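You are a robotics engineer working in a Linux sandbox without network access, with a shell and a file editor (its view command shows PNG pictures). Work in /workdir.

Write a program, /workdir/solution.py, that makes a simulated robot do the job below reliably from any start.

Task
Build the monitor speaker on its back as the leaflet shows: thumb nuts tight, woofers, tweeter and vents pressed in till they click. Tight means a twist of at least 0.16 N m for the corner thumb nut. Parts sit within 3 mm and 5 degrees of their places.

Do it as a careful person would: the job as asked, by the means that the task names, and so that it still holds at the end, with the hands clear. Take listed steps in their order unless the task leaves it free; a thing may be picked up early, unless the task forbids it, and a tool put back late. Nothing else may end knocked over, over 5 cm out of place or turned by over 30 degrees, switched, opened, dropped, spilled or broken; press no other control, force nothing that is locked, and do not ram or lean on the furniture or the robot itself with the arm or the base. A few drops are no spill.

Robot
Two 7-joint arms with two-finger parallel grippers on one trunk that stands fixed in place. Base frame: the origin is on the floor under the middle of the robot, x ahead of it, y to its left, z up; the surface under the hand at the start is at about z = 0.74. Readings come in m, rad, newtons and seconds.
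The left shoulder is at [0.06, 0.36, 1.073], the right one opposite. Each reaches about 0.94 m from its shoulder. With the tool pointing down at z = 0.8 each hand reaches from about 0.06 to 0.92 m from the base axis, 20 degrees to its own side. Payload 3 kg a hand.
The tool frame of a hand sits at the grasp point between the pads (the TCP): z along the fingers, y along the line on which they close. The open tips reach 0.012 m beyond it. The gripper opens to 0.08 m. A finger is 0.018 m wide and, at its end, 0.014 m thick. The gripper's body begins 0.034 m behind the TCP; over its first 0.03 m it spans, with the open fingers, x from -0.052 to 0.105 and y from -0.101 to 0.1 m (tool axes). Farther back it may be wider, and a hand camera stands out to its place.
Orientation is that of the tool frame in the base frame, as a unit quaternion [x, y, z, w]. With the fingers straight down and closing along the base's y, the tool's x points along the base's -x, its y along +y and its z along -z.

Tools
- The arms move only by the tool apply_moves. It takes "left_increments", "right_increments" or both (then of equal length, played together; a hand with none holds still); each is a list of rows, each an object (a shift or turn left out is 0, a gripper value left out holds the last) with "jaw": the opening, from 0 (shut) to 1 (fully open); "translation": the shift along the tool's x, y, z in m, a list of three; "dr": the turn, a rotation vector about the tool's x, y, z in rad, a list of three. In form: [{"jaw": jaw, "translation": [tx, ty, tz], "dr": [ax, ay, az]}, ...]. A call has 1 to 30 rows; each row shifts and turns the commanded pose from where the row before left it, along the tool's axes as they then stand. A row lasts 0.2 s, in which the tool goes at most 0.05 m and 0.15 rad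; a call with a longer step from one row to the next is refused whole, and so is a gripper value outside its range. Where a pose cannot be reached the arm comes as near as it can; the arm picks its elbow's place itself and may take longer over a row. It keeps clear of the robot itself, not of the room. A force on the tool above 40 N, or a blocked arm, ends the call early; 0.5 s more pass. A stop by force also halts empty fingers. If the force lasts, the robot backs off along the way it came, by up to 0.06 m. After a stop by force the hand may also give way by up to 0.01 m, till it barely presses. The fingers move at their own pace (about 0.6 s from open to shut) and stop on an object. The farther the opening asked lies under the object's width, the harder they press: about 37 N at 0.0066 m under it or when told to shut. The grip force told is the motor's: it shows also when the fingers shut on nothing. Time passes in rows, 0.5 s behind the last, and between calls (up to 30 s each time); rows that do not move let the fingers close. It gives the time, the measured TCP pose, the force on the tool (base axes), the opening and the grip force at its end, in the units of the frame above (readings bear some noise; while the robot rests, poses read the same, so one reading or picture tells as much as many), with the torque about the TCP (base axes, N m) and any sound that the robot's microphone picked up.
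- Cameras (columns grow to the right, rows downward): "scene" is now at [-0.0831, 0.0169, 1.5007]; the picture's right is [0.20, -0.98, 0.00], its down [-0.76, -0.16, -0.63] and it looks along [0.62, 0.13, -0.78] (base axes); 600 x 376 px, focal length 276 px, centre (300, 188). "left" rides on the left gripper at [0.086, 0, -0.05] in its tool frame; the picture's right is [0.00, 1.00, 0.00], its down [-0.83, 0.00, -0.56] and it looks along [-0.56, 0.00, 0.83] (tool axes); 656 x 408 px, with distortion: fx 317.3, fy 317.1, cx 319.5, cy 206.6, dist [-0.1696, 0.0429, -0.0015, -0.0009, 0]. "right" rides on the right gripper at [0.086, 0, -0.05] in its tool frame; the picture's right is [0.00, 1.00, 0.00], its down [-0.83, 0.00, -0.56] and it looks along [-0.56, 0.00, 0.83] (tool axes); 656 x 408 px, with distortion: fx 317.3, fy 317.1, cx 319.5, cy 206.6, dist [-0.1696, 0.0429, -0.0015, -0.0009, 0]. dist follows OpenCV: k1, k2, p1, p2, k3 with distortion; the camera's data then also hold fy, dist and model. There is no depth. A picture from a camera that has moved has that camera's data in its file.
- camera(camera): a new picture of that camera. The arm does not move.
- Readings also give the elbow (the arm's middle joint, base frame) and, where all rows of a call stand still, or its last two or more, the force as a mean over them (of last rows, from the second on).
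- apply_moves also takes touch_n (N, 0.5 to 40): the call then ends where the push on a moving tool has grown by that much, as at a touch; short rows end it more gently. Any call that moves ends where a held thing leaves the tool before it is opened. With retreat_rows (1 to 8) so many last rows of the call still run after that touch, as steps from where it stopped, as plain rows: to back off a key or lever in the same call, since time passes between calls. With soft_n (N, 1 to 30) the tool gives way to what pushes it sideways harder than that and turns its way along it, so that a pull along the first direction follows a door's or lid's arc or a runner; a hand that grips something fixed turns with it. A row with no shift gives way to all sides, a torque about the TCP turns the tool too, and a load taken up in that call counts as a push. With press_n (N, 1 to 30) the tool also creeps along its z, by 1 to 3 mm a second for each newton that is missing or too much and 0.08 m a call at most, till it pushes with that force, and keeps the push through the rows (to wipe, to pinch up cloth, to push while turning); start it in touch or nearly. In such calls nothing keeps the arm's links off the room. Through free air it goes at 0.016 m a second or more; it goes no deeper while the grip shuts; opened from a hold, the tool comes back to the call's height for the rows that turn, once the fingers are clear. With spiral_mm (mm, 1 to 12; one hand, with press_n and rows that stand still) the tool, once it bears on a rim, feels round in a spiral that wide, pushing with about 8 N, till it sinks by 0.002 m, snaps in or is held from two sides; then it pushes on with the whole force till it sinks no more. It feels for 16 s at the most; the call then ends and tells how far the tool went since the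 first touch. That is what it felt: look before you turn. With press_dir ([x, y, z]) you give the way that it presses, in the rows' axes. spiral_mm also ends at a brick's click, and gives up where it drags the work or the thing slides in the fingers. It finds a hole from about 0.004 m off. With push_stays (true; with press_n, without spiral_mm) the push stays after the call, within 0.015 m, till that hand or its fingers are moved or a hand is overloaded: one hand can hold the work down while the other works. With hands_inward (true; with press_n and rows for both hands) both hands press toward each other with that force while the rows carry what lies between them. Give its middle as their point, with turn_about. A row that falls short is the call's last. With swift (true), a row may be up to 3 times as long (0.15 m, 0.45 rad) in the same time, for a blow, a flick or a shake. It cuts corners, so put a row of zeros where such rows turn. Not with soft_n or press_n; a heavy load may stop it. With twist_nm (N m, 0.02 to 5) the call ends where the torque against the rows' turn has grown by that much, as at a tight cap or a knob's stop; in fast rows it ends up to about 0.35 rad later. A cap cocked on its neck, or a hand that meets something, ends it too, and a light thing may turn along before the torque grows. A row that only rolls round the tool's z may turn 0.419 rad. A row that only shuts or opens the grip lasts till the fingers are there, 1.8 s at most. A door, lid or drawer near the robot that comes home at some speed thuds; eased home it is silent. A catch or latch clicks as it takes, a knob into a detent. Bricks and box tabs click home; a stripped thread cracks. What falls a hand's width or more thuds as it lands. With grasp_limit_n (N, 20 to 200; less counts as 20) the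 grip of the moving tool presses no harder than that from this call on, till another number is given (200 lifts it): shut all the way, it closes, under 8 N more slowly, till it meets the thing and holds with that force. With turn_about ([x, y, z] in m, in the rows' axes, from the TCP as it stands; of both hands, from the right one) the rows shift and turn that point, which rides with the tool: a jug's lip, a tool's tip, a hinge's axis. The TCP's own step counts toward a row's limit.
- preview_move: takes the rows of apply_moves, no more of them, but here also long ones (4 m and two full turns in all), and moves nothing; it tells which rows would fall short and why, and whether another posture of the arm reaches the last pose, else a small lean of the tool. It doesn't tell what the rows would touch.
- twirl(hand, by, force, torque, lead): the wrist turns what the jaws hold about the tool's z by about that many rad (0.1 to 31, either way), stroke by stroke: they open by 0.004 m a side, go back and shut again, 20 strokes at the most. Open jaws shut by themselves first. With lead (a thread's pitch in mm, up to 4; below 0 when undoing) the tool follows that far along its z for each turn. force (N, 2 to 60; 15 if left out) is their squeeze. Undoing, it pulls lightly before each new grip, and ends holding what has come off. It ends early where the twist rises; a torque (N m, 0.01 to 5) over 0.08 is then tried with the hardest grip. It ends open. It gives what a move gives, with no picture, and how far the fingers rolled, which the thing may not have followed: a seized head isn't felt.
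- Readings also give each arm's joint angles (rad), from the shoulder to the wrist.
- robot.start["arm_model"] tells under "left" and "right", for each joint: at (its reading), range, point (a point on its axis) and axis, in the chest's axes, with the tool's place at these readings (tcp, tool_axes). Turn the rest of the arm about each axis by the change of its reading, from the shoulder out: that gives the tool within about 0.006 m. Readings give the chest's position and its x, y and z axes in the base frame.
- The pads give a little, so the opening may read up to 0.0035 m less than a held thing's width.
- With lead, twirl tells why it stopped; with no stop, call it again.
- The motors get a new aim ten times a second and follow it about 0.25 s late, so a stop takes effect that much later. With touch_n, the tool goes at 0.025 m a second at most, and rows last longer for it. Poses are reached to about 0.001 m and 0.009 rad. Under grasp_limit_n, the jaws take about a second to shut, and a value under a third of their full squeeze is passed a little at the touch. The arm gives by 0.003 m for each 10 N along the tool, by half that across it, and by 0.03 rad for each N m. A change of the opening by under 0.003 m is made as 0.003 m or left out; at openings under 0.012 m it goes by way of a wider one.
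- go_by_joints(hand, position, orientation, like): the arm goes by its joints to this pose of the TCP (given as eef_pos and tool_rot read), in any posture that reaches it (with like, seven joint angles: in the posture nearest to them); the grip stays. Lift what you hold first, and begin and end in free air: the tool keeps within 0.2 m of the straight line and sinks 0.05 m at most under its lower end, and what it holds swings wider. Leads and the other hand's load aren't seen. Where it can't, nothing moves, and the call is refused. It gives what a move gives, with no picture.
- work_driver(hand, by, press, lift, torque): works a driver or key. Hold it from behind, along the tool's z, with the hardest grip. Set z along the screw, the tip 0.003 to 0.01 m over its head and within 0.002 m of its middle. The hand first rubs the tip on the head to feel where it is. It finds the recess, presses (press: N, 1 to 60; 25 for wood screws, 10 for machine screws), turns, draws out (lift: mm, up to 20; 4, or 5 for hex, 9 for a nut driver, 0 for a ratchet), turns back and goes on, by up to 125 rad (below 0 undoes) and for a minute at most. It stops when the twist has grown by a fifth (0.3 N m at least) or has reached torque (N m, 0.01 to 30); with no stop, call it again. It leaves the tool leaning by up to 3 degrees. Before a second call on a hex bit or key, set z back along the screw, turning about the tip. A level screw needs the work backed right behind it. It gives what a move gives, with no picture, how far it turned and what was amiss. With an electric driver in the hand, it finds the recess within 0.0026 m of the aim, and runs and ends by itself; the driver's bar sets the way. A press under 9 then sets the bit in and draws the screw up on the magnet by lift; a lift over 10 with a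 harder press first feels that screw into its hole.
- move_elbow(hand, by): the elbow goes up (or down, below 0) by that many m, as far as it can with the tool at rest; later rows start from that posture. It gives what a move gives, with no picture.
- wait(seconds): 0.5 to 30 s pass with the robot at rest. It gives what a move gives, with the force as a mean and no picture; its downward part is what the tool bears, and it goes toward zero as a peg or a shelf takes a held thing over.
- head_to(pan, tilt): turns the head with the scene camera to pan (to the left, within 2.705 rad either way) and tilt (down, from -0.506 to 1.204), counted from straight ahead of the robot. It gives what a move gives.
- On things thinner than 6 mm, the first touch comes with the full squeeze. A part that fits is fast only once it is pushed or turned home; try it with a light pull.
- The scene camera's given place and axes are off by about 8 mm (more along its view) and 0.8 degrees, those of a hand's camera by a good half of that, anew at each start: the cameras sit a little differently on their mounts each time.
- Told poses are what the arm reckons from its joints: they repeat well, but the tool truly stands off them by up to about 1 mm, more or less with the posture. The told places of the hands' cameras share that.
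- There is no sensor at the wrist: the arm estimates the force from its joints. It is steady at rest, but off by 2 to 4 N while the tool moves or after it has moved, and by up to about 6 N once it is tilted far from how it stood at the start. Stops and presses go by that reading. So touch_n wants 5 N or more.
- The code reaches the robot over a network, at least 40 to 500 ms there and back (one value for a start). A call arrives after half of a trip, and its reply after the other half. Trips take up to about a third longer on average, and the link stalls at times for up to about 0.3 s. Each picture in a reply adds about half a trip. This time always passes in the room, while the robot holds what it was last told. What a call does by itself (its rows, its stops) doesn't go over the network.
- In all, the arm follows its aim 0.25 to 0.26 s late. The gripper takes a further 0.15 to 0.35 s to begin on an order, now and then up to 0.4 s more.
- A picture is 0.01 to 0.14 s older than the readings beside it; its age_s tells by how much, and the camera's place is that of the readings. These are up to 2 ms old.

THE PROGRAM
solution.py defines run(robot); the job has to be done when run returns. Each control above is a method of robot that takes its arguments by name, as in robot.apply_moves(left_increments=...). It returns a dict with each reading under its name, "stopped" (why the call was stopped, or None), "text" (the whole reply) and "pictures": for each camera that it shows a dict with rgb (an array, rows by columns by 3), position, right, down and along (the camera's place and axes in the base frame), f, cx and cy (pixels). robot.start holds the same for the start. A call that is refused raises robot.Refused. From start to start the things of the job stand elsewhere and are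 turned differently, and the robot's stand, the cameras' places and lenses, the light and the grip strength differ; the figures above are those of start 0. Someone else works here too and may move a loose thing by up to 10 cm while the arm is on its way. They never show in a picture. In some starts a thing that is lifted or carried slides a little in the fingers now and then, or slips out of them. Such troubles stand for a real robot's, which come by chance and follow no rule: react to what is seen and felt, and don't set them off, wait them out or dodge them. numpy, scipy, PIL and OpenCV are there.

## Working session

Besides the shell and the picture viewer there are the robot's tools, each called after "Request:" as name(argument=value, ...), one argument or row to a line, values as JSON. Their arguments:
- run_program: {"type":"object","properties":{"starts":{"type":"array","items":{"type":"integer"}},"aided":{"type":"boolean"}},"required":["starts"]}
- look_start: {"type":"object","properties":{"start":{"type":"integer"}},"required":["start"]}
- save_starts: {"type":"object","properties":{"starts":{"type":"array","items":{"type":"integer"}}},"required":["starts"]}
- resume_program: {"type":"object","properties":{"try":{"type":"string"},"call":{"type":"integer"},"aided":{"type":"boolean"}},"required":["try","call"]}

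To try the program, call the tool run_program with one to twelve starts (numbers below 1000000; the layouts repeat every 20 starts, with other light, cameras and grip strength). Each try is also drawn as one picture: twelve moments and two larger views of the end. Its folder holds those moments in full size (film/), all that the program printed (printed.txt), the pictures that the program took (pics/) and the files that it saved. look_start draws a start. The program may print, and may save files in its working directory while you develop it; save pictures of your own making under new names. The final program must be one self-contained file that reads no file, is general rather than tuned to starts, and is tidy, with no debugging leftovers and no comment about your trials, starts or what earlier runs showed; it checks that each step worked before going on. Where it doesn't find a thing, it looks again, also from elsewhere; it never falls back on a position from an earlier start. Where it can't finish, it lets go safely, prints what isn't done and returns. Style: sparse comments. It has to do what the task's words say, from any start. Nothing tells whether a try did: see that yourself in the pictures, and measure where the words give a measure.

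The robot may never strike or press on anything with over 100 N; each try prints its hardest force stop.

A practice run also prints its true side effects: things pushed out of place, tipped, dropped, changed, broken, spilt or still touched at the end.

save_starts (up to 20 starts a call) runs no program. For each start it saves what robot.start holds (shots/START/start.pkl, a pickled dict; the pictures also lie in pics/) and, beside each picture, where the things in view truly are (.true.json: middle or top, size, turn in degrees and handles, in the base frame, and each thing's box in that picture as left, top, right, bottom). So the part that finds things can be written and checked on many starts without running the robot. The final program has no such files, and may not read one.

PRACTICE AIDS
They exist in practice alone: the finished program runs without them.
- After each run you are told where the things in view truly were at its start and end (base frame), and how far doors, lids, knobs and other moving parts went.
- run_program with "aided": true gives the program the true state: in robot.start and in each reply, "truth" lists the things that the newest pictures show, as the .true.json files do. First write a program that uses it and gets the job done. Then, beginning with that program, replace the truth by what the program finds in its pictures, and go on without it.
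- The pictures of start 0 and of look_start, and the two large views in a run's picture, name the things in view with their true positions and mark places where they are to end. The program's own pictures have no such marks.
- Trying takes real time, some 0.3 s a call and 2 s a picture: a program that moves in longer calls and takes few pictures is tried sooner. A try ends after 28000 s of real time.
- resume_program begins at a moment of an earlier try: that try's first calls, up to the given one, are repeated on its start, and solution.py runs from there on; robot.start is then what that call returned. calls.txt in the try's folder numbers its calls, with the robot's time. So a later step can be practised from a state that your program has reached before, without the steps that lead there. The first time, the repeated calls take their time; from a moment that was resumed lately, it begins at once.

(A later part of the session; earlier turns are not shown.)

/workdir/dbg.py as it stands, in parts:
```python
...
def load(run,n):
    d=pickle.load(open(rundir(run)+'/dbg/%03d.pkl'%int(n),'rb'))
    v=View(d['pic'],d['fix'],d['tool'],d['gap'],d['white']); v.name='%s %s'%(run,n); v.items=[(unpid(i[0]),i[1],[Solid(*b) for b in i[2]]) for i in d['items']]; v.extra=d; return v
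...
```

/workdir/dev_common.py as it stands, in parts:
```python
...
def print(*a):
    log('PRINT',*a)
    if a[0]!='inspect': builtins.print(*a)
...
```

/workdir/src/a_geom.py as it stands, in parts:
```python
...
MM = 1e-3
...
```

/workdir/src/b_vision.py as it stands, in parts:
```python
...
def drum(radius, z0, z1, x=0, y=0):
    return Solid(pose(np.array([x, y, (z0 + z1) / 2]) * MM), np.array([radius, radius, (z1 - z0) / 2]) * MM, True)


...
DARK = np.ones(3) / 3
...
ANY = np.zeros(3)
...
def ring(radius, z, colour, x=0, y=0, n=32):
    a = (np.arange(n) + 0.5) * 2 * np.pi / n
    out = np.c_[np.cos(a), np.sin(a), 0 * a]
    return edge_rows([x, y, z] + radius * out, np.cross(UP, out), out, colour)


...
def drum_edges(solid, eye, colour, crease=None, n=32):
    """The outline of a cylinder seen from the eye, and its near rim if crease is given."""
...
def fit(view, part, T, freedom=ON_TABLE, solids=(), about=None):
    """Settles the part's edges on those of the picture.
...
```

```bash
cd /workdir && cat ed.py; ls runs; cut -c1-260 runs/019*/log.txt | tail -75
```

```text
def sub(f,a,b):
    s=open(f).read(); assert s.count(a)==1,(f,s.count(a),a); open(f,'w').write(s.replace(a,b))
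def between(f,a,b,new):
    s=open(f).read(); i=s.index(a); k=s.index(b,i); open(f,'w').write(s[:i]+new+s[k:])
A,B,C,D,E,F,G=['/workdir/src/'+n+'.py' for n in 'a_geom b_vision c_parts d_find e_arm f_bench g_job'.split()]
002_start1
003_start0
004_start0
005_start0
006_start22
006_start23
006_start27
007_start24
007_start25
007_start28
007_start29
007_start30
007_start33
007_start34
007_start36
007_start39
008_start0
009_start0
010_start0
011_start0
012_start0
013_start0
014_start0
015_start0
016_start0
017_start50
017_start56
018_start42
018_start47
018_start50
018_start56
019_start47
  #372 726s r x22 grasp=20 [ 774.6 -107.6  849.4] -39.3 [-0. -4. -0.] g21.3 18N 
STROKE 20 0.0 [([773.0, -106.0, 840.0], 154.0)]
  #374 733s r x22 grasp=20 [ 773.6 -107.1  849.5] -39.2 [-2. -4. -0.] g21.8 19N 
STROKE 20 -0.04 [([773.0, -107.0, 840.0], 24.0)]
  #376 740s r x22 grasp=20 [ 773.2 -106.5  849.5] -39.0 [-0. -3. -2.] g21.8 21N 
STROKE 20 -0.04 [([773.0, -106.0, 840.0], 21.0)]
  #378 746s r x22 grasp=20 [ 773.2 -106.9  849.2] -39.2 [-2. -3.  1.] g21.8 20N 
STROKE 20 0.12 [([772.0, -106.0, 840.0], 19.0)]
  #380 753s r x22 grasp=20 [ 773.3 -106.7  849.3] -38.8 [ 2. -3.  1.] g21.8 20N 
STROKE 20 0.12 [([773.0, -106.0, 840.0], 19.0)]
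  #382 755s r wait secon=0.5 [ 773.3 -106.7  849.3] -38.8 [ 1. -3.  1.] g21.8 21N 
  #383 756s r wait secon=0.5 [ 773.2 -106.7  849.3] -38.8 [-2. -4.  2.] g21.8 21N 
  #384 757s r wait secon=0.5 [ 773.2 -106.7  849.3] -38.8 [-0. -4.  1.] g21.8 21N 
  #385 758s r wait secon=0.5 [ 773.2 -106.6  849.3] -38.8 [ 1. -4.  1.] g21.8 21N 
  #386 762s r wait secon=3 [ 773.2 -106.6  849.3] -38.8 [-2. -4.  2.] g21.8 20N 
MZ closed [0.06 0.04 0.02 0.09] [0.13, -0.1, 0.05]
  #387 763s r x1  [ 773.3 -105.5  849.3] -38.8 [ 0. -1.  0.] g29.8 0N 
  #388 764s r wait secon=0.5 [ 773.4 -105.5  849.3] -38.8 [ 0. -1.  0.] g29.8 0N 
  #389 766s r wait secon=0.5 [ 773.3 -105.5  849.3] -38.8 [ 0. -1.  0.] g29.8 0N 
  #390 767s r wait secon=0.5 [ 773.3 -105.5  849.3] -38.8 [ 0. -1.  0.] g29.8 0N 
  #391 768s r wait secon=0.5 [ 773.3 -105.5  849.3] -38.8 [ 0. -1.  0.] g29.8 0N 
  #392 772s r wait secon=3 [ 773.4 -105.5  849.3] -38.8 [-0. -1.  0.] g29.8 0N 
MZ open [-0.04 -0.05 -0.04 -0.03] [0.16, -0.06, -0.04]
  #393 777s r x22 grasp=28 [ 773.3 -106.3  849.2] -39.0 [-0. -2. -2.] g21.6 23N 
STROKE 28 0.17 [([772.0, -106.0, 840.0], 15.0)]
  #395 779s r wait secon=0.5 [ 773.3 -106.3  849.2] -39.0 [-1. -2. -1.] g21.6 23N 
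  #396 780s r wait secon=0.5 [ 773.3 -106.3  849.2] -39.0 [-2. -2. -0.] g21.6 23N 
  #397 781s r wait secon=0.5 [ 773.3 -106.3  849.2] -39.0 [-2. -3. -0.] g21.6 23N 
  #398 782s r wait secon=0.5 [ 773.3 -106.3  849.2] -39.0 [-1. -2. -1.] g21.6 23N 
  #399 786s r wait secon=3 [ 773.3 -106.2  849.2] -39.0 [ 1. -2. -2.] g21.6 23N 
MZ closed [0.13 0.12 0.11 0.1 ] [-0.13, 0.07, 0.13]
  #400 787s r x1  [ 773.3 -105.3  849. ] -39.0 [-1. -1. -1.] g29.6 0N 
  #401 788s r wait secon=0.5 [ 773.3 -105.4  849.1] -39.0 [-1. -1. -1.] g29.6 0N 
  #402 789s r wait secon=0.5 [ 773.3 -105.4  849. ] -39.0 [-1. -1. -1.] g29.6 0N 
  #403 790s r wait secon=0.5 [ 773.3 -105.4  849. ] -39.0 [-1. -1. -1.] g29.6 0N 
  #404 792s r wait secon=0.5 [ 773.3 -105.4  849. ] -39.0 [-1. -1. -1.] g29.6 0N 
  #405 795s r wait secon=3 [ 773.3 -105.4  849. ] -39.0 [-1. -1. -1.] g29.6 0N 
MZ open [-0.04 -0.04 -0.05 -0.04] [0.11, -0.1, -0.03]
  #406 801s r x22 grasp=200 [ 773.2 -107.   849.3] -39.0 [-2. -5. -2.] g21.1 38N 
STROKE 200 0.01 [([772.0, -106.0, 840.0], 7.0)]
  #408 802s r wait secon=0.5 [ 773.3 -106.9  849.3] -39.2 [-1. -4. -2.] g21.1 38N 
  #409 804s r wait secon=0.5 [ 773.3 -106.9  849.3] -39.2 [-0. -4. -2.] g21.1 38N 
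  #410 805s r wait secon=0.5 [ 773.3 -106.9  849.3] -39.2 [-0. -4. -2.] g21.1 38N 
  #411 806s r wait secon=0.5 [ 773.3 -106.8  849.3] -39.2 [-4. -5. -0.] g21.1 38N 
  #412 810s r wait secon=3 [ 773.4 -106.7  849.3] -39.2 [-2. -4. -2.] g21.1 38N 
MZ closed [ 0.05  0.06  0.06 -0.01] [0.22, -0.26, 0.03]
  #413 811s r x1  [ 773.3 -105.4  849.4] -38.7 [-1. -2. -2.] g29.9 0N 
  #414 812s r wait secon=0.5 [ 773.2 -105.4  849.3] -38.7 [-1. -2. -2.] g29.9 0N 
  #415 813s r wait secon=0.5 [ 773.2 -105.4  849.4] -38.7 [-1. -2. -2.] g29.9 0N 
  #416 814s r wait secon=0.5 [ 773.2 -105.4  849.4] -38.7 [-1. -2. -2.] g29.9 0N 
  #417 816s r wait secon=0.5 [ 773.2 -105.4  849.3] -38.7 [-1. -2. -2.] g29.9 0N 
  #418 819s r wait secon=3 [ 773.2 -105.4  849.4] -38.7 [-1. -2. -2.] g29.9 0N 
MZ open [0.06 0.06 0.06 0.07] [0.2, -0.06, 0.06]
  #419 825s r x22 grasp=200 [ 772.9 -107.1  849.4] -39.2 [-5. -4.  1.] g21.1 38N 
STROKE 200 0.09 [([772.0, -106.0, 840.0], 4.0)]
  #421 826s r wait secon=0.5 [ 773.1 -107.   849.4] -39.2 [-4. -4.  0.] g21.1 38N 
  #422 828s r wait secon=0.5 [ 773.2 -106.9  849.4] -39.3 [-1. -3. -1.] g21.1 38N 
  #423 829s r wait secon=0.5 [ 773.2 -106.8  849.4] -39.3 [-1. -3. -1.] g21.1 38N 
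  #424 830s r wait secon=0.5 [ 773.2 -106.8  849.4] -39.3 [-1. -3. -1.] g21.1 38N 
  #425 834s r wait secon=3 [ 773.3 -106.8  849.4] -39.2 [ 1. -3. -1.] g21.1 38N 
MZ closed [ 0.    0.   -0.06  0.02] [0.17, -0.48, 0.04]
  #426 835s r x1  [ 773.4 -105.5  849.3] -38.6 [-3. -1. -1.] g29.9 0N 
  #427 836s r wait secon=0.5 [ 773.4 -105.6  849.3] -38.6 [-3. -1. -1.] g29.9 0N 
  #428 837s r wait secon=0.5 [ 773.4 -105.6  849.3] -38.6 [-3. -1. -1.] g29.9 0N 
  #429 838s r wait secon=0.5 [ 773.4 -105.6  849.3] -38.6 [-3. -1. -1.] g29.9 0N 
  #430 839s r wait secon=0.5 [ 773.4 -105.6  849.3] -38.6 [-3. -1. -1.] g29.9 0N 
  #431 843s r wait secon=3 [ 773.4 -105.6  849.3] -38.6 [-3. -1. -1.] g29.9 0N 
MZ open [0.05 0.04 0.06 0.05] [0.04, -0.33, 0.05]
  #432 846s r x10  [ 773.1 -105.3  849.1] 144.5 [-0. -1. -1.] g29.9 0N 
  #433 858s r twirl by=0.6 force=40 torqu=0.17 [ 773.7 -106.   849.3] 141.5 [-1. -1. -2.] g34.0 0N fingers rolled: 0.035 | strokes: 2 | stopped: the twist at the wrist rose to the torque asked for
TWIRL [([773.0, -105.0, 840.0], 5.0)]
  #435 870s r twirl by=0.6 force=40 torqu=0.22 [ 773.5 -106.3  849.2] 139.4 [-1. -0. -1.] g33.2 0N fingers rolled: 0.035 | strokes: 2 | stopped: the twist at the wrist rose to the torque asked for
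TWIRL [([773.0, -106.0, 840.0], 5.0)]
  #437 882s r twirl by=0.6 force=40 torqu=0.3 [ 773.3 -106.7  849.2] 136.2 [-2. -0. -1.] g33.2 0N fingers rolled: 0.017 | strokes: 2 | stopped: the twist at the wrist rose to the torque asked for
TWIRL [([773.0, -106.0, 840.0], 5.0)]
```

```bash
cd /workdir && cat dbg.py; grep -n "inspect\|======" runs/018_start47/log.txt | grep -v "^.*-- inspect" | cut -c1-200
```

```text
from lib import *
ALLSEATS=[s for st in STEPS for s in st]
def unpid(p):
    if isinstance(p,str): return globals()[p]
    if p[0]=='pad': return Pad(*p[1])
    if p[0]=='speaker': return Speaker([ALLSEATS[i] for i in p[1]])
    r=Rack([]); r.solids=[Solid(*b) for b in p[1]]; return r
def rundir(run): return glob.glob('/workdir/runs/%s*'%run)[0]
def load(run,n):
    d=pickle.load(open(rundir(run)+'/dbg/%03d.pkl'%int(n),'rb'))
    v=View(d['pic'],d['fix'],d['tool'],d['gap'],d['white']); v.name='%s %s'%(run,n); v.items=[(unpid(i[0]),i[1],[Solid(*b) for b in i[2]]) for i in d['items']]; v.extra=d; return v
if __name__=='__main__':
    # dbg.py run cols scale [run/]n[r][:crop] ...
    ims=[]
    if os.path.exists('v/a.png'): os.remove('v/a.png')
    for a in sys.argv[4:]:
        n,*c=a.split(':'); crop=None; run=sys.argv[1]
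        if '/' in n: run,n=n.split('/')
        v=load(run,n.rstrip('r'))
        if c: crop=eval(c[0])
        ims.append(label(draw(v,[] if n.endswith('r') else v.items,crop,float(sys.argv[3])),v.name))
    sheet(ims,int(sys.argv[2]))
50:====== 36 crossover board [0. 0.]
83:PRINT inspect crossover board [-0.3 -0.6  0.5 -0.2 -0.7  0.5] 0.66 94
84:====== 59 damping pad [-63.   0.]
151:PRINT inspect damping pad [ 0.5  0.   1.2 -0.1 -0.  -0.4] 1.0 72
152:====== 108 damping pad [63.  0.]
258:PRINT inspect damping pad [-0.9  0.3  0.7  0.1  0.4  0. ] 1.0 72
259:====== 186 long side board [  0. -49.]
305:PRINT inspect long side board [ 2.1  0.2  8.3 -0.3  1.4 -0. ] 0.91 115
306:====== 216 long side board [ 0. 49.]
350:PRINT inspect long side board [ 1.  -0.2 14.2 -0.5  0.2 -0.2] 0.93 176
351:====== 244 short side board [-104.    0.]
397:PRINT inspect short side board [ 4.3 -0.4  3.7 -0.  -3.3 -0.1] 0.94 48
398:====== 273 short side board [104.   0.]
446:PRINT inspect short side board [-0.9  0.5 10.5 -0.5  5.7 -0.5] 0.87 65
447:====== 304 front baffle [0. 0.]
479:PRINT inspect front baffle [-0.7  0.6  1.1  0.1  0.1  0. ] 0.96 243
480:====== 325 thumb nut [-104.  -49.]
576:PRINT inspect thumb nut [-0.6 -3.1  0.3 -4.4  0.1 -0. ] 0.56 27
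577:====== 404 thumb nut [-104.   49.]
652:PRINT inspect thumb nut [-2.4  0.  -1.1  1.8 -2.1 -0. ] 0.86 30
653:====== 466 thumb nut [104. -49.]
763:PRINT inspect thumb nut [-3.9  0.1  1.6  0.6 -1.3 -0. ] 0.9 43
764:====== 552 thumb nut [104.  49.]
975:PRINT inspect thumb nut [ 3.1 -2.6  0.8 -1.2  0.7  0. ] 0.21 10
976:====== 739 tweeter [0. 0.]
1011:PRINT inspect tweeter [ 0.1  0.4  1.3  1.6 -0.6  0. ] 1.0 27
1024:====== 775 bass vent [  0. -36.]
1069:PRINT inspect bass vent [ 1.1 -0.2  2.4  0.3  0.3  0. ] 0.78 25
1080:====== 818 bass vent [ 0. 36.]
1126:PRINT inspect bass vent [ 1.3  0.1  2.6 -0.   0.9 -0. ] 1.0 32
1138:====== 863 woofer [-62.   0.]
1172:PRINT inspect woofer [ 0.5  0.1  0.9 -0.1 -0.2  0. ] 0.94 76
1181:====== 894 woofer [62.  0.]
1216:PRINT inspect woofer [ 0.5 -0.2  1.2 -0.1 -0.1 -0. ] 0.98 79
```

```bash
cd /workdir && sed -n 480,545p runs/018_start47/log.txt | cut -c1-200; echo ...; sed -n 1172,1230p runs/018_start47/log.txt | cut -c1-200
```

```text
====== 325 thumb nut [-104.  -49.]
-- pick right thumb nut 
  #326 605s r x1  [665.9 -19.8 929.2] 29.5 [-1. -2. -2.] g36.4 0N 
  #327 607s r x7  [ 508.9 -264.2  929.9] 16.1 [ 0.  1. -0.] g36.4 0N 
  #328 613s r x3 touch=12 [ 509.6 -264.5  800.4] 16.1 [-3. -0. -0.] g36.4 0N 
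 loc 71 thumb nut [1.82 1.19 0.  ] [0. 0. 0.] 0.69 n33
 loc 71 thumb nut [1.81 1.23 0.  ] [0. 0. 0.] 0.71 n34
-- look_for right thumb nut
  #330 614s r x3  [ 509.2 -264.8  929.8] 16.2 [-1. -0.  0.] g36.4 0N 
  #331 616s r x4  [ 479.4 -324.8 1000.1] -0.0 [-0. -0. -2.] g36.4 0N 
  #333 617s r x3  [ 479.2 -204.2  999.9] 0.1 [-2. -2. -1.] g36.4 0N 
 find thumb nut 1 [([0.511, -0.262], 1)]
-- pick right thumb nut 
  #335 620s r x4  [ 510.  -262.7  930.6] 15.5 [-1.  0.  1.] g36.4 0N 
  #336 626s r x3 touch=12 [ 510.5 -262.1  799.8] 15.5 [-1. -2.  2.] g36.4 0N 
 loc 74 thumb nut [ 0.55 -0.45  0.  ] [0. 0. 0.] 0.69 n33
 loc 74 thumb nut [ 0.55 -0.44  0.  ] [0. 0. 0.] 0.69 n33
-- look_for right thumb nut
  #338 628s r x3  [ 510.1 -262.6  930.2] 15.5 [ 0. -1. -2.] g36.4 0N 
  #339 629s r x4  [ 479.8 -322.4 1000.1] -0.1 [-0.  1. -0.] g36.4 0N 
  #341 631s r x3  [ 480.1 -202.7  999.6] -0.1 [-0. -2. -0.] g36.4 0N 
 find thumb nut 1 [([0.51, -0.263], -10)]
-- pick right thumb nut 
  #343 634s r x8  [ 642.5 -224.2  929.2] 43.5 [-1. -0. -2.] g36.4 0N 
  #344 640s r x3 touch=12 [ 642.4 -223.7  799.8] 43.4 [-2. -0.  0.] g36.4 0N 
 loc 77 thumb nut [-0.33 -1.05  0.  ] [0. 0. 0.] 0.77 n37
 loc 77 thumb nut [-0.32 -1.06  0.  ] [0. 0. 0.] 0.79 n38
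  #346 642s r x1 touch=12 [ 641.6 -224.3  775.5] 43.4 [-2. -0.  0.] g36.4 0N 
  #347 643s r x1  [ 643.  -224.7  775.6] 44.0 [-2.  0. -2.] g36.4 0N 
  #348 644s r x1  [ 642.8 -224.9  775.5] 43.4 [-2.  0. -2.] g36.4 0N 
  #349 646s r x5 touch=8 [ 642.6 -225.   755.1] 43.5 [-2.  1.  1.] g36.4 0N 
  #350 647s r x1 grasp=200 [ 642.5 -225.   754.9] 43.5 [-2.  1.  0.] g21.4 38N 
  #351 648s r x3  [ 642.2 -225.   785.4] 43.5 [ 0. -1. -3.] g21.4 38N 
-- approach right 
  #352 650s r x4  [ 642.3 -225.1  928.7] 43.4 [-3. -1. -1.] g21.4 38N 
  #353 651s r x4  [ 772.5 -105.7  929.9] 30.9 [-2. -1. -3.] g21.4 38N 
 held 78 thumb nut [-4.5  0.4  1.8] [ 0.1 -1.2  0. ] 0.72 n26
 loc 78 speaker frame [-0.67  0.19  0.33] [ 0.    0.   -0.05] 0.99 n208
-- aim_at right   
  #355 655s r x2 touch=12 [ 767.9 -108.2  872. ] 30.9 [-2. -1.  0.] g21.4 38N 
 held 79 thumb nut [ 0.2  0.1 -0.6] [-0.   0.4  0. ] 0.75 n27
 loc 79 speaker frame [0.45 0.29 0.43] [0.   0.   0.03] 0.93 n143
  #357 656s r x1 touch=12 [ 768.1 -108.4  863.5] 30.9 [-2. -1.  0.] g21.4 39N 
  #358 657s r x1  [ 769.5 -107.7  864.4] 30.9 [-2. -1. -0.] g21.4 38N 
  #359 658s r x1  [ 769.4 -107.5  864.6] 30.9 [-2. -0. -0.] g21.4 38N 
-- sway_down right   
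  #360 663s r x24 touch=7 [ 769.3 -107.8  859.9] 30.9 [-2.  0.  1.] g21.4 38N stopped in row 22 (right hand): TOUCH
  #361 667s r x18 press=6 [ 771.  -107.8  854.8] 30.9 [2. 2. 1.] g21.4 38N 
   -> True [-105.3  -50.6   98.3] [  -0.2   -0.9 -135.1]
  #362 668s r x1 touch=7 [ 770.8 -108.1  854. ] 30.9 [2. 1. 0.] g21.4 38N 
-- tighten right thumb nut
  #363 669s r x1  [ 769.5 -107.7  852.7] 30.9 [-1. -0.  0.] g32.5 0N 
  #364 672s r x14  [ 770.9 -108.2  853.4] 141.1 [-1.  0.  0.] g32.5 0N 
  #365 681s r twirl by=2.62 force=20 torqu=0.17 lead=0.8 [ 772.2 -108.8  852.9] -9.3 [-3.  2.  1.] g34.3 0N fingers rolled: 2.618 | strokes: 2
  #366 685s r x19  [ 770.4 -107.3  852.6] 141.4 [-0.  1.  1.] g34.3 0N 
  #367 694s r twirl by=2.62 force=20 torqu=0.17 lead=0.8 [ 772.2 -109.7  852.7] -8.9 [-1.  1. -1.] g34.3 0N fingers rolled: 2.618 | strokes: 2
  #368 698s r x19  [ 770.9 -108.   853.2] 141.0 [-1.  0. -1.] g34.3 0N 
  #369 707s r twirl by=2.62 force=20 torqu=0.17 lead=0.8 [ 772.  -109.3  852.7] -9.4 [-2. -1.  0.] g34.3 0N fingers rolled: 2.618 | strokes: 2
  #370 712s r x19  [ 770.8 -107.5  853.1] 141.0 [-1. -1. -0.] g34.3 0N 
  #371 720s r twirl by=2.62 force=20 torqu=0.17 lead=0.8 [ 772.9 -109.2  852.9] -8.9 [-2.  0. -1.] g34.3 0N fingers rolled: 2.618 | strokes: 2
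  #372 725s r x19  [ 770.8 -109.2  852.6] 140.8 [-1.  1. -1.] g34.3 0N 
  #373 733s r twirl by=2.62 force=20 torqu=0.17 lead=0.8 [ 772.7 -110.1  852.5] -9.1 [-1.  0. -1.] g34.3 0N fingers rolled: 2.618 | strokes: 2
  #374 738s r x19  [ 771.1 -108.6  852.3] 140.7 [-1. -0.  1.] g34.3 0N 
  #375 747s r twirl by=2.62 force=20 torqu=0.17 lead=0.8 [ 774.1 -110.5  851.8] -9.4 [-3. -1.  1.] g34.3 0N fingers rolled: 2.618 | strokes: 2
  #376 751s r x19  [ 771.1 -108.   852.4] 141.0 [-0. -0. -1.] g34.3 0N 
  #377 760s r twirl by=2.62 force=20 torqu=0.17 lead=0.8 [ 773.8 -110.7  852.6] -9.1 [-2.  0. -1.] g34.3 0N fingers rolled: 2.618 | strokes: 2
...
PRINT inspect woofer [ 0.5  0.1  0.9 -0.1 -0.2  0. ] 0.94 76
-- press_home right woofer 
  #888 2371s r x1 touch=12 [ 698.5 -120.8  865.2] 109.0 [-1. -0.  1.] g47.9 0N 
  #889 2372s r x1 touch=12 [ 698.7 -121.   861. ] 109.0 [-1. -0.  2.] g47.9 0N 
  #890 2373s r x2 touch=7 [ 698.7 -121.3  855.2] 109.0 [-1. -1.  2.] g47.9 0N stopped in row 2 (right hand): TOUCH
  #891 2375s r x8 press=14 [ 698.9 -121.1  855. ] 109.0 [-5. -3. 14.] g47.9 0N 
  #892 2378s r x8 press=26 [ 698.8 -120.9  854.1] 109.0 [-10.  -6.  26.] g48.5 2N heard: snap
  #893 2379s r x3  [ 698.3 -120.9  871.9] 109.0 [ 0. -2. -2.] g47.9 0N 
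  #894 2380s r x1 touch=9 [ 698.9 -121.1  883.8] 109.0 [-0. -2. -2.] g47.9 0N 
====== 894 woofer [62.  0.]
-- pick right woofer 
  #895 2381s r x2  [ 698.5 -120.9  929.8] 109.0 [-1. -0. -2.] g47.9 0N 
  #896 2384s r x11  [ 632.1 -298.6  930. ] 25.0 [-2.  2. -1.] g76.0 0N 
  #897 2389s r x3 touch=12 [ 631.9 -297.8  823.1] 25.2 [-2. -0.  1.] g76.0 0N 
 loc 119 woofer [ 1.01 -0.04  0.  ] [0. 0. 0.] 0.98 n98
  #899 2391s r x1 touch=12 [ 633.2 -298.3  798. ] 25.2 [ 1. -1. -1.] g76.0 0N 
  #900 2392s r x1  [ 632.6 -297.3  797.9] 25.2 [ 0. -1. -1.] g76.0 0N 
  #901 2392s r x1  [ 632.9 -298.   798.1] 25.2 [ 0. -1. -1.] g76.0 0N 
  #902 2393s r x1  [ 632.8 -298.2  798.1] 24.6 [-0. -0. -2.] g76.0 0N 
  #903 2395s r x5 touch=8 [ 632.  -297.3  778.1] 24.8 [-2.  1. -1.] g76.0 0N 
  #904 2397s r x1 grasp=200 [ 632.1 -297.4  778.2] 24.8 [-2.  1. -1.] g57.1 38N 
  #905 2398s r x3  [ 632.2 -297.5  807.5] 24.8 [-1. -0. -5.] g57.1 38N 
-- approach right 
  #906 2399s r x3  [ 632.1 -298.1  929.3] 24.8 [ 0.  1. -4.] g57.1 38N 
  #907 2402s r x11  [659.3  -4.5 930.6] 108.8 [ 0. -1. -2.] g57.1 38N 
 held 120 woofer [-2.2  1.1 -0.2] [ 0.2 -0.1 -0. ] 0.81 n71
 loc 120 speaker frame [-0.    0.76  0.35] [ 0.    0.   -0.18] 0.96 n81
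-- aim_at right   
  #909 2405s r x2 touch=12 [660.1  -5.  884. ] 109.3 [ 0.  2. -2.] g57.1 38N 
 held 121 woofer [1.1 0.  0.2] [-0.1  0.  -0. ] 0.82 n72
 loc 121 speaker frame [ 0.11 -0.63  0.04] [0.   0.   0.01] 0.86 n57
  #911 2406s r x1 touch=12 [659.9  -4.9 875.8] 109.4 [0. 2. 0.] g57.1 38N 
  #912 2407s r x1  [660.   -5.  875.4] 108.8 [ 0.  1. -0.] g57.1 38N 
  #913 2408s r x1  [660.   -5.1 875.4] 108.8 [ 0.  1. -0.] g57.1 38N 
  #914 2409s r x1  [658.9  -3.9 874.9] 109.4 [-0.  1. -0.] g57.1 38N 
-- sway_down right   
  #915 2414s r x24 touch=7 [659.5  -4.1 866.1] 109.3 [-2.  0. -2.] g57.1 38N 
   -> True [62.5 -0.5 87.8] [ -0.   -0.2 -29.9]
  #916 2416s r x5 touch=7 [659.7  -4.4 846.1] 109.3 [-2.  2.  1.] g57.1 38N 
  #917 2417s r x1  [659.7  -4.4 846.2] 109.4 [-2.  2.  1.] g68.2 0N 
  #918 2418s r x3  [659.4  -4.8 875.9] 109.3 [-1.  2. -2.] g68.2 0N 
-- inspect right woofer 
 loc 122 speaker frame [0.07 0.58 0.24] [0.   0.   0.02] 0.85 n34
 loc 122 woofer [ 0.24 -0.11  1.01] [ 0.06 -0.07  0.  ] 0.98 n79
PRINT inspect woofer [ 0.5 -0.2  1.2 -0.1 -0.1 -0. ] 0.98 79
-- press_home right woofer 
  #920 2420s r x1 touch=12 [658.   -2.4 864.6] 109.4 [ 1.  1. -0.] g48.3 0N 
  #921 2420s r x1 touch=12 [658.2  -2.8 860.1] 109.4 [-0.  0.  1.] g48.3 0N 
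  #922 2421s r x1  [658.2  -2.8 860.3] 109.4 [-0.  0.  1.] g48.3 0N 
  #923 2422s r x1  [658.1  -4.  861.4] 109.4 [-0.  1. -1.] g48.3 0N 
  #924 2423s r x1  [657.   -3.9 861.4] 109.4 [ 0.  1. -1.] g48.3 0N 
  #925 2424s r x2 touch=7 [657.5  -2.7 855.6] 109.4 [ 1.  0. -1.] g48.3 0N stopped in row 2 (right hand): TOUCH
  #926 2425s r x1 touch=7 [657.5  -2.9 855.4] 109.0 [-1.  1.  4.] g48.3 0N 
  #927 2427s r x8 press=14 [657.8  -2.6 855.3] 109.0 [-4. -0. 14.] g48.3 0N 
  #928 2430s r x8 press=26 [657.3  -2.5 853.9] 109.0 [-8. -5. 27.] g48.3 0N heard: snap
  #929 2431s r x3  [657.7  -4.3 869.1] 108.8 [-1. -0. -2.] g48.3 0N 
  #930 2432s r x1 touch=9 [658.   -1.8 884.1] 108.8 [-2. -1. -2.] g48.3 0N 
  #931 2433s r x2  [657.8  -2.1 929.7] 108.8 [ 1.  0. -3.] g48.3 0N 
  #932 2437s r x14  [ 351.  -499.4 1051.6] 0.0 [ 0.  1. -1.] g48.3 0N 
```

```bash
cd /workdir && grep -n "spiral" dev_x2.py | head; grep -n "spira" runs/01[0-6]*/log.txt | cut -c1-330 | head -20
```

```text
runs/010_start0/log.txt:118:  #90 apply_moves r {'press_n': 8, 'spiral_mm': 2} [560.5  29.7 865.8] [-2.5 -1.6  8.2] gap 21.8 18N the right tool went since the first touch: [0.0021, -0.0013, -0.0008] | stops so far: 1, the hardest at 44 N
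runs/012_start0/log.txt:109:  #94 apply_moves r {'press_n': 8, 'spiral_mm': 2} [553.   37.  855.3] [-0.6  0.8  1.4] gap 21.8 18N the right tool went since the first touch: [-0.0006, -0.0008, -0.0051] | stopped in row 3 (right hand): it sank and bears again, or is held from two sides; the commanded pose is now the measured one
runs/013_start0/log.txt:61:  #56 apply_moves l {'press_n': 8, 'spiral_mm': 2} [556.3 141.5 846. ] [-3.  -0.3  3. ] gap 23.5 37N the left tool went since the first touch: [-0.0015, 0.0006, -0.0272] | stopped in row 3 (left hand): it sank and bears again, or is held from two sides; the commanded pose is now the measured one
```

```bash
cd /workdir && awk 'NR>=577 && NR<=975' runs/018_start47/log.txt | grep -v "twirl\|x19\|x18  \|x1  \|x2[0-9]  " | cut -c1-150 | head -120
```

```text
====== 404 thumb nut [-104.   49.]
-- pick right thumb nut 
  #405 899s r x2  [ 770.1 -107.7  929.2] 30.7 [-1. -1. -1.] g32.0 0N 
  #406 901s r x7  [ 682.9 -384.   930.7] -13.4 [-1.  2.  1.] g38.1 0N 
  #407 907s r x3 touch=12 [ 683.6 -384.7  800.8] -13.3 [-0. -2.  1.] g38.1 0N 
 loc 81 thumb nut [ 0.49 -0.07  0.  ] [0. 0. 0.] 0.77 n37
 loc 81 thumb nut [ 0.45 -0.03  0.  ] [0. 0. 0.] 0.79 n38
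  #409 909s r x1 touch=12 [ 684.2 -384.4  775.5] -13.3 [-1.  0.  1.] g38.1 0N 
  #413 913s r x5 touch=8 [ 684.8 -385.   755.7] -12.7 [-2. -0.  0.] g38.1 0N 
  #414 914s r x1 grasp=200 [ 684.8 -384.9  755.7] -12.7 [-1. -0.  1.] g21.1 38N 
  #415 916s r x3  [ 683.9 -384.8  785.2] -12.7 [ 0. -1. -3.] g21.1 38N 
-- approach right 
  #416 917s r x4  [ 684.8 -384.8  930.1] -12.7 [-1. -0.  0.] g21.1 38N 
  #417 919s r x6  [ 689.5 -155.   929.4] 30.7 [-1. -1. -2.] g21.1 38N 
 held 82 thumb nut [-1.7  0.5  0.1] [ 0.1  0.9 -0. ] 0.80 n28
 loc 82 speaker frame [-2.45 -5.65 -0.21] [0.   0.   1.17] 0.12 n34
 loc 82 speaker frame [  2.78 -20.39   0.69] [ 0.    0.   -8.35] 0.98 n275
-- aim_at right   
  #419 923s r x2 touch=12 [ 674.2 -176.5  871.3] 22.6 [-1. -1.  2.] g21.1 38N 
 held 83 thumb nut [-1.6 -0.5  1. ] [ 0.2 -1.3 -0. ] 0.79 n27
 loc 83 speaker frame [-0.24 -1.03  0.55] [ 0.    0.   -0.06] 0.87 n170
  #421 924s r x1 touch=12 [ 672.5 -178.   865.1] 22.7 [-1. -1.  2.] g21.1 38N 
-- sway_down right   
  #425 932s r x24 touch=7 [ 671.4 -178.1  860.7] 22.7 [-3. -0.  1.] g21.1 38N stopped in row 23 (right hand): TOUCH
  #426 936s r x18 press=6 [ 673.  -178.   860.7] 22.7 [-2.  0.  5.] g21.1 38N 
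  #427 940s r x18 press=6 [ 672.9 -178.6  854.8] 22.8 [-4. -2.  6.] g21.1 37N 
   -> True [-105.    48.2   97.5] [ -0.3  -0.3 -74.7]
  #428 941s r x1 touch=7 [ 672.9 -178.6  854.8] 22.8 [-2. -2.  4.] g21.1 38N 
-- tighten right thumb nut
  #430 946s r x14  [ 673.7 -179.2  853.3] 129.6 [-1. -1.  0.] g32.0 0N 
  #456 1135s r x8  [ 672.8 -178.6  848.8] 129.9 [-1.  0. -1.] g34.3 0N 
  #457 1136s r x1 grasp=200 [ 672.8 -178.7  849.9] 129.8 [-2. -1. -1.] g21.1 38N 
  #458 1140s r x15  [ 672.5 -178.5  849.8] 61.1 [-2.  1.  0.] g21.4 38N 
  #460 1143s r x9  [ 672.7 -178.9  849.4] 129.8 [-1. -0. -2.] g32.5 0N 
  #461 1145s r x1 grasp=200 [ 672.7 -178.7  849.5] 129.7 [ 0.  0. -2.] g21.3 38N 
  #462 1148s r x15  [ 672.7 -177.9  849.2] 61.4 [-0.  2. -0.] g21.4 39N 
  #464 1151s r x5  [ 673.  -179.6  849.5] 22.8 [ 0. -1. -0.] g32.5 0N 
  #465 1152s r x3  [ 672.6 -179.4  880. ] 23.0 [-1. -0. -2.] g32.5 0N 
-- inspect right thumb nut 
 loc 84 speaker frame [-1.33 -1.49  0.51] [ 0.    0.   -1.11] 0.89 n192
 loc 84 thumb nut [ 1.67 -0.05 -1.1 ] [ 2.75 -0.55  0.  ] 0.86 n30
PRINT inspect thumb nut [-2.4  0.  -1.1  1.8 -2.1 -0. ] 0.86 30
====== 466 thumb nut [104. -49.]
-- pick right thumb nut 
  #467 1154s r x2  [ 673.1 -179.3  929.9] 23.1 [-0.  1. -3.] g32.5 0N 
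  #468 1156s r x5  [ 510.1 -263.6  930.2] 4.8 [ 1.  2. -0.] g38.4 0N 
  #469 1162s r x3 touch=12 [ 509.9 -263.7  800.9] 5.0 [-1.  0.  3.] g38.4 0N 
 loc 85 thumb nut [ 1.54 -0.04  0.  ] [0. 0. 0.] 0.73 n35
 loc 85 thumb nut [ 1.53 -0.05  0.  ] [0. 0. 0.] 0.75 n36
  #471 1163s r x1 touch=12 [ 511.7 -263.8  775.4] 5.0 [-1. -0.  4.] g38.4 0N 
  #475 1168s r x5 touch=8 [ 511.8 -263.3  755.9] 4.9 [-2. -1.  1.] g38.4 0N 
  #476 1169s r x1 grasp=200 [ 511.8 -263.3  756. ] 4.9 [-2. -1.  1.] g21.4 38N 
  #477 1170s r x3  [ 511.  -263.2  786.1] 4.9 [-2. -0. -2.] g21.4 38N 
-- approach right 
  #478 1172s r x4  [ 510.2 -263.3  929.4] 4.9 [ 0. -0. -0.] g21.4 38N 
  #479 1175s r x14  [685.2  51.  930.9] 111.5 [-2. -2. -1.] g21.4 39N 
 held 86 thumb nut [-3.   0.8  1. ] [ 0.3 -3.6 -0. ] 0.92 n33
 loc 86 speaker frame [1.55 0.52 0.15] [0.   0.   0.08] 0.96 n107
-- aim_at right   
  #481 1178s r x2 touch=12 [688.5  49.7 874.3] 111.4 [-1. -1. -1.] g21.4 38N 
 held 87 thumb nut [-1.1 -0.   0.6] [ 0.4 -0.5  0. ] 0.83 n30
 loc 87 speaker frame [ 0.01 -0.15  0.09] [ 0.    0.   -0.08] 0.92 n112
  #483 1180s r x1 touch=12 [688.6  48.9 866.8] 111.4 [-0.  0.  0.] g21.4 38N 
-- sway_down right   
  #485 1185s r x24 touch=7 [689.9  47.9 861.4] 111.4 [-3.  0.  4.] g21.4 38N stopped in row 19 (right hand): TOUCH
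  #486 1189s r x18 press=6 [691.3  48.7 861.4] 111.4 [-3.  0.  6.] g21.4 37N 
  #487 1193s r x18 press=6 [691.1  48.4 861.4] 111.4 [-4. -1.  7.] g21.4 38N 
   -> False [103.4 -50.  103.4] [  0.1  -0.2 -15. ]
-- approach right 
  #489 1195s r x2  [691.1  48.9 926.8] 111.4 [-1. -1. -1.] g21.4 38N 
 held 88 thumb nut [ 0.7  0.1 -0.1] [ 0.   0.1 -0. ] 0.89 n32
 loc 88 speaker frame [ 0.11 -0.24 -0.05] [0.   0.   0.02] 0.97 n136
-- aim_at right   
  #492 1199s r x2 touch=12 [689.8  49.7 870.4] 111.3 [-3. -2.  1.] g21.4 38N 
 held 89 thumb nut [-0.   0.2 -0.1] [-0.1 -0.2 -0. ] 0.89 n32
 loc 89 speaker frame [-0.14 -0.03  0.37] [ 0.    0.   -0.01] 0.92 n114
  #494 1201s r x1 touch=12 [689.9  49.7 863.1] 111.3 [-2. -2.  1.] g21.4 38N 
-- sway_down right   
  #498 1208s r x24 touch=7 [689.5  49.5 861.4] 111.5 [-1. -2.  1.] g21.4 38N stopped in row 19 (right hand): TOUCH
  #499 1212s r x18 press=6 [690.2  49.8 861.3] 111.4 [-3. -2.  7.] g21.4 38N 
  #500 1216s r x18 press=6 [689.8  49.4 861.4] 111.4 [-2. -2.  6.] g21.4 38N 
   -> False [104.4 -49.  103.4] [  0.2  -0.  -15. ]
-- approach right 
  #502 1218s r x2  [689.9  49.1 926.1] 111.4 [-0.  1. -1.] g21.4 38N 
 held 90 thumb nut [ 0.3 -0.1 -0.4] [-0.   0.4 -0. ] 0.86 n31
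 loc 90 speaker frame [-0.17  0.2   0.13] [0. 0. 0.] 0.97 n136
-- aim_at right   
  #505 1222s r x2 touch=12 [689.5  49.9 870. ] 111.5 [-0. -1.  0.] g21.4 38N 
 held 91 thumb nut [-0.2  0.   0.4] [-0.  -0.5 -0. ] 0.86 n31
 loc 91 speaker frame [ 0.16 -0.13  0.25] [ 0.    0.   -0.01] 0.92 n110
  #507 1223s r x1 touch=12 [689.7  49.7 862.2] 111.4 [-0. -0.  1.] g21.4 38N 
-- sway_down right   
  #511 1230s r x24 touch=7 [689.3  49.3 861.5] 111.4 [ 0. -0.  1.] g21.4 38N stopped in row 17 (right hand): TOUCH
  #512 1234s r x18 press=6 [689.6  49.3 861.4] 111.4 [-2.  0.  6.] g21.4 38N 
  #513 1238s r x18 press=6 [688.6  49.1 854.8] 111.4 [-6. -1.  7.] g21.4 38N 
   -> True [104.4 -47.8  96.9] [  0.   -0.2 -15. ]
  #514 1239s r x1 touch=7 [688.6  49.1 854.8] 111.4 [-6. -2.  5.] g21.4 38N 
-- tighten right thumb nut
  #516 1244s r x9  [689.7  49.  852.5] 176.6 [-2. -1. -1.] g32.5 0N 
  #542 1431s r x9  [688.6  49.3 852.3] 176.8 [-2. -2.  0.] g34.3 0N 
  #543 1432s r x1 grasp=200 [688.6  48.8 852.3] 176.7 [-4. -5.  1.] g21.3 38N 
  #544 1436s r x15  [688.7  49.5 852.2] 108.6 [2. 1. 1.] g21.3 38N 
  #546 1440s r x9  [688.3  49.5 851.7] 177.0 [-1. -0.  2.] g32.1 0N 
  #547 1441s r x1 grasp=200 [688.5  49.3 851.8] 176.9 [0. 2. 2.] g21.1 38N 
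  #548 1444s r x15  [688.4  49.4 851.8] 108.6 [-0.  0. -2.] g21.1 37N 
  #551 1448s r x3  [689.   49.1 881.4] 111.2 [-1.  0. -3.] g32.1 0N 
-- inspect right thumb nut 
 loc 92 speaker frame [-0.88 -1.42 -0.06] [ 0.    0.   -0.55] 0.97 n98
 loc 92 thumb nut [ 0.17 -2.42  1.88] [ 1.27  0.76 -0.  ] 0.90 n43
PRINT inspect thumb nut [-3.9  0.1  1.6  0.6 -1.3 -0. ] 0.9 43
====== 552 thumb nut [104.  49.]
-- pick right thumb nut 
  #553 1449s r x2  [689.2  48.6 929.3] 111.2 [-2.  0. -1.] g32.1 0N 
  #554 1452s r x10  [ 477.5 -325.5  928.6] 47.4 [-1.  2. -1.] g38.1 0N 
  #555 1458s r x3 touch=12 [ 477.7 -325.6  798.7] 47.6 [-1. -1.  2.] g38.1 0N 
 loc 93 thumb nut [0.38 0.68 0.  ] [0. 0. 0.] 0.75 n36
 loc 93 thumb nut [0.39 0.74 0.  ] [0. 0. 0.] 0.77 n37
  #557 1460s r x1 touch=12 [ 477.1 -324.2  773.7] 47.6 [-0. -2.  2.] g38.1 0N 
  #559 1462s r x5 touch=8 [ 478.7 -324.8  754.7] 47.6 [-1.  0.  2.] g38.1 0N 
  #560 1463s r x1 grasp=200 [ 478.8 -324.8  754.7] 47.5 [-1. -0.  2.] g21.1 38N 
```

```bash
cd /workdir && python dbg.py 018_start47 3 4 "71:(250,150,390,290)" "81:(250,150,390,290)" "85:(250,150,390,290)" "78:(250,130,390,270)" "83:(250,130,390,270)" "87:(250,130,390,270)"
```

```text
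(no output)
```

View /workdir/v/a.png

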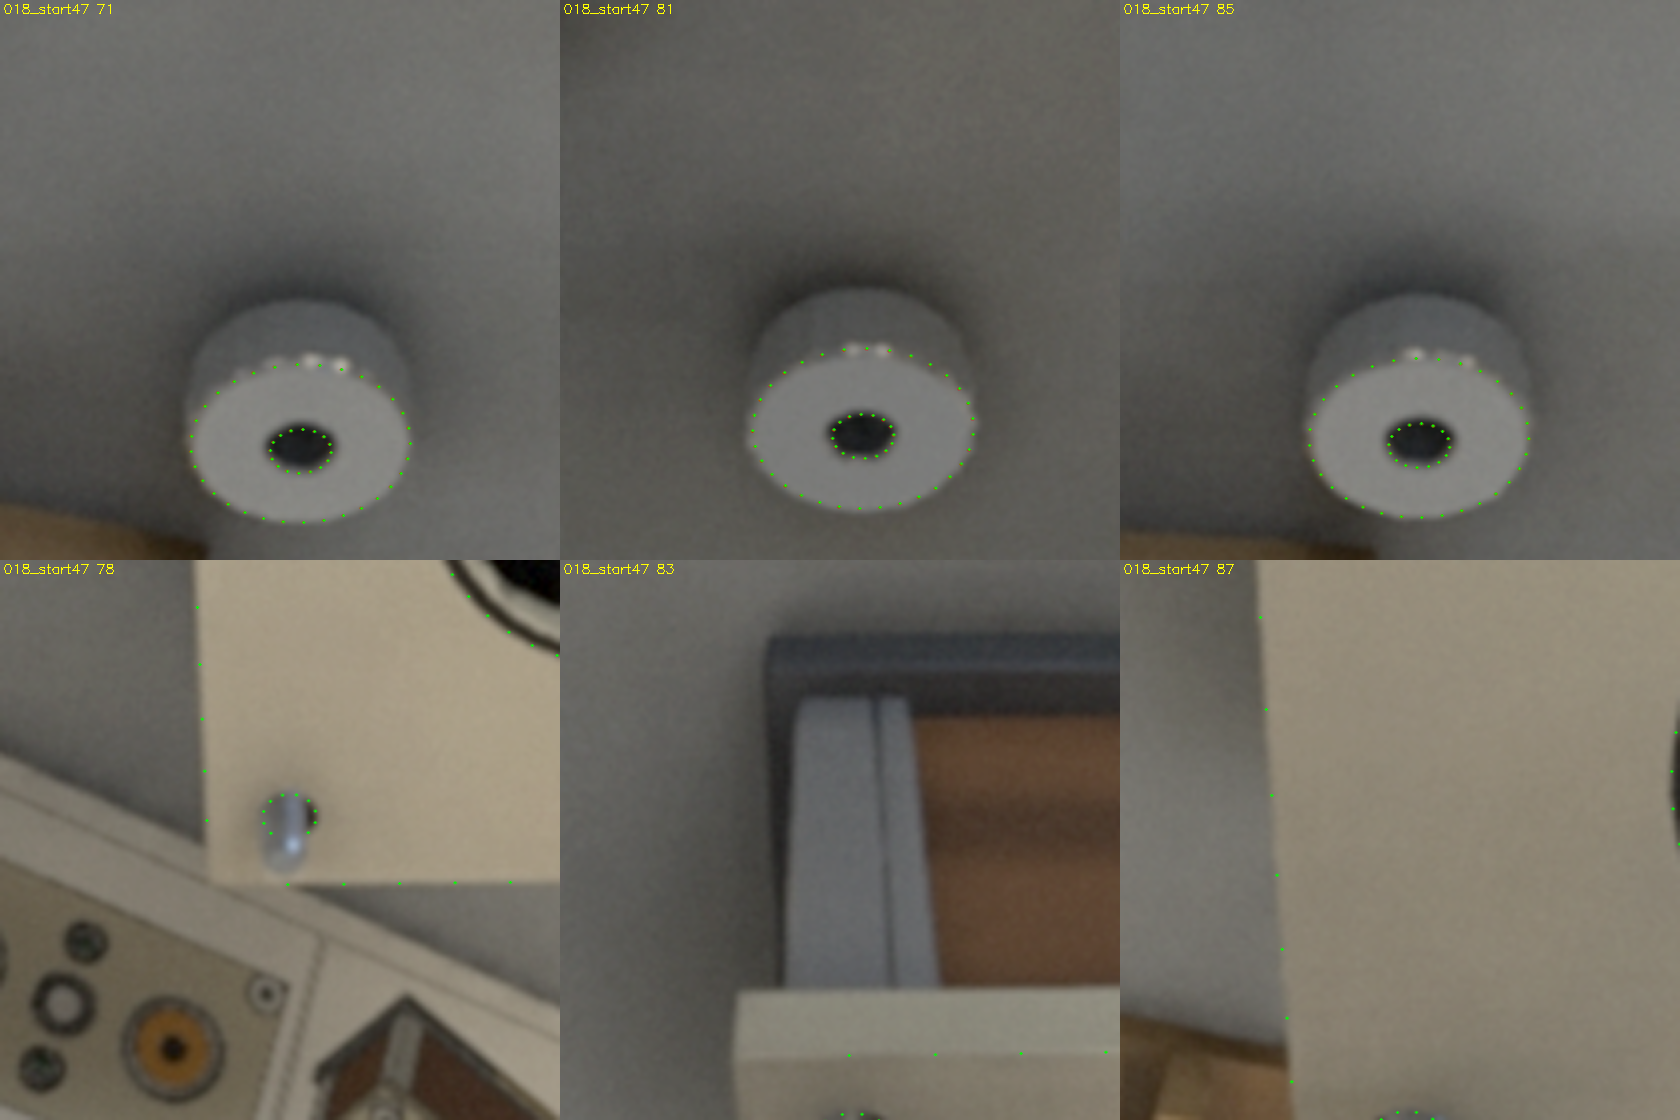

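```bash
cd /workdir && cat lib.py | head -40; cat > t_n1.py <<'E'
from dbg import *
import itertools
vs=[load('018_start47',n) for n in (71,74,77,81,85,93)]
res=[]
for rr,bz,br in itertools.product((11.0,11.2,11.4),(12.6,12.9,13.2,13.5,13.75),(3.1,3.3)):
    class N(Nut):
        solids=[drum(rr,0,13.2)]
        def edges(self,eye):
            rim = drum_edges(self.solids[0], eye, ANY, ANY)
            return np.vstack([rim[rim[:, 2] > 13 * MM], ring(br, bz, DARK, n=16)])
    s=[fit(v,N(),v.items[-1][1],(20,20,0,0,0,0)).share for v in vs]
    res.append((np.mean(s),rr,bz,br,np.round(s,2)))
for r in sorted(res,key=lambda r:-r[0])[:8]: print(r)
E
python t_n1.py
```

```text
import glob,pickle,os,sys
for f in sorted(glob.glob('/workdir/src/*.py')): exec(compile(open(f).read(),f,'exec'))
np.set_printoptions(precision=2,suppress=True,linewidth=170)
DATA=sorted(glob.glob('/workdir/runs/00[67]_*/data.pkl'))
def draw(view,items,crop=None,sc=3,gamma=0.7):
    """items: list of (part,T[,solids])"""
    im=(255*(view.rgb/255)**gamma).astype(np.uint8)
    U=[placed_edges(view,it[0],it[1],it[2] if len(it)>2 else ())[1] for it in items]
    allu=np.vstack(U) if U else np.zeros((0,2))
    if crop is None: x0,y0,x1,y1=0,0,*view.size
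    elif np.isscalar(crop):
        c=((allu.min(0)+allu.max(0))/2).astype(int) if len(allu) else view.size//2
        x0,y0=np.clip(c-crop//2,0,view.size-crop); x1,y1=x0+crop,y0+crop
    else: x0,y0,x1,y1=crop
    im=cv2.resize(im[y0:y1,x0:x1],None,fx=sc,fy=sc,interpolation=cv2.INTER_CUBIC)
    for k,u in enumerate(U):
        for p in u: cv2.circle(im,tuple(np.round(((p-[x0,y0]+.5)*sc-.5)*16).astype(int)),14,[(255,0,0),(0,255,0),(255,0,255),(0,255,255)][k%4],-1,cv2.LINE_AA,4)
    return im
def sheet(ims,cols,name='v/a.png'):
    H=max(i.shape[0] for i in ims);W=max(i.shape[1] for i in ims)
    ims=[cv2.copyMakeBorder(i,0,H-i.shape[0],0,W-i.shape[1],0) for i in ims]
    while len(ims)%cols: ims.append(0*ims[0])
    cv2.imwrite('/workdir/'+name,np.vstack([np.hstack(ims[i:i+cols]) for i in range(0,len(ims),cols)])[:,:,::-1])
def label(im,t):
    cv2.putText(im,t,(3,13),0,0.45,(255,255,0),1); return im
def truth(d,name): return [t for t in d['truth'] if t['name']==name]
def dataset(f):
    d=pickle.load(open(f,'rb')); fx=pickle.load(open(f.replace('data.pkl','fix.pkl'),'rb'))
    d['name']=f.split('/')[-2][9:]
    for v in d['views']: v['view']=View(v['pic'],fx[v['side']],v['tool'],v['gap'],fx.get(v['side']+'_white'))
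    return d
def old(n,side):
    d=pickle.load(open('/workdir/runs/'+n+'.pkl','rb')); st=d['st']
    tool=pose(st[side+'_eef_pos'],Rotation.from_quat(st[side+'_tool_rot']).as_matrix())
    return View(d['pic'],pickle.load(open('/workdir/fix0.pkl','rb'))[side],tool,st[side+'_finger_gap'])
(np.float64(0.9166666666666669), 11.0, 12.6, 3.3, array([0.96, 0.98, 0.83, 0.81, 1.  , 0.92]))
(np.float64(0.9131944444444445), 11.0, 12.9, 3.3, array([0.98, 0.98, 0.79, 0.81, 1.  , 0.92]))
(np.float64(0.8993055555555555), 11.0, 13.2, 3.3, array([0.98, 0.98, 0.77, 0.83, 0.96, 0.88]))
(np.float64(0.8854166666666666), 11.2, 12.6, 3.3, array([0.98, 0.96, 0.71, 0.9 , 1.  , 0.77]))
(np.float64(0.8576388888888888), 11.2, 12.9, 3.3, array([0.96, 0.94, 0.73, 0.77, 0.98, 0.77]))
(np.float64(0.8541666666666666), 11.0, 12.9, 3.1, array([0.92, 0.88, 0.79, 0.77, 0.85, 0.92]))
(np.float64(0.8506944444444445), 11.4, 13.75, 3.3, array([0.75, 0.85, 0.96, 0.92, 0.71, 0.92]))
(np.float64(0.84375), 11.2, 13.2, 3.3, array([0.9 , 0.94, 0.71, 0.79, 0.96, 0.77]))
```

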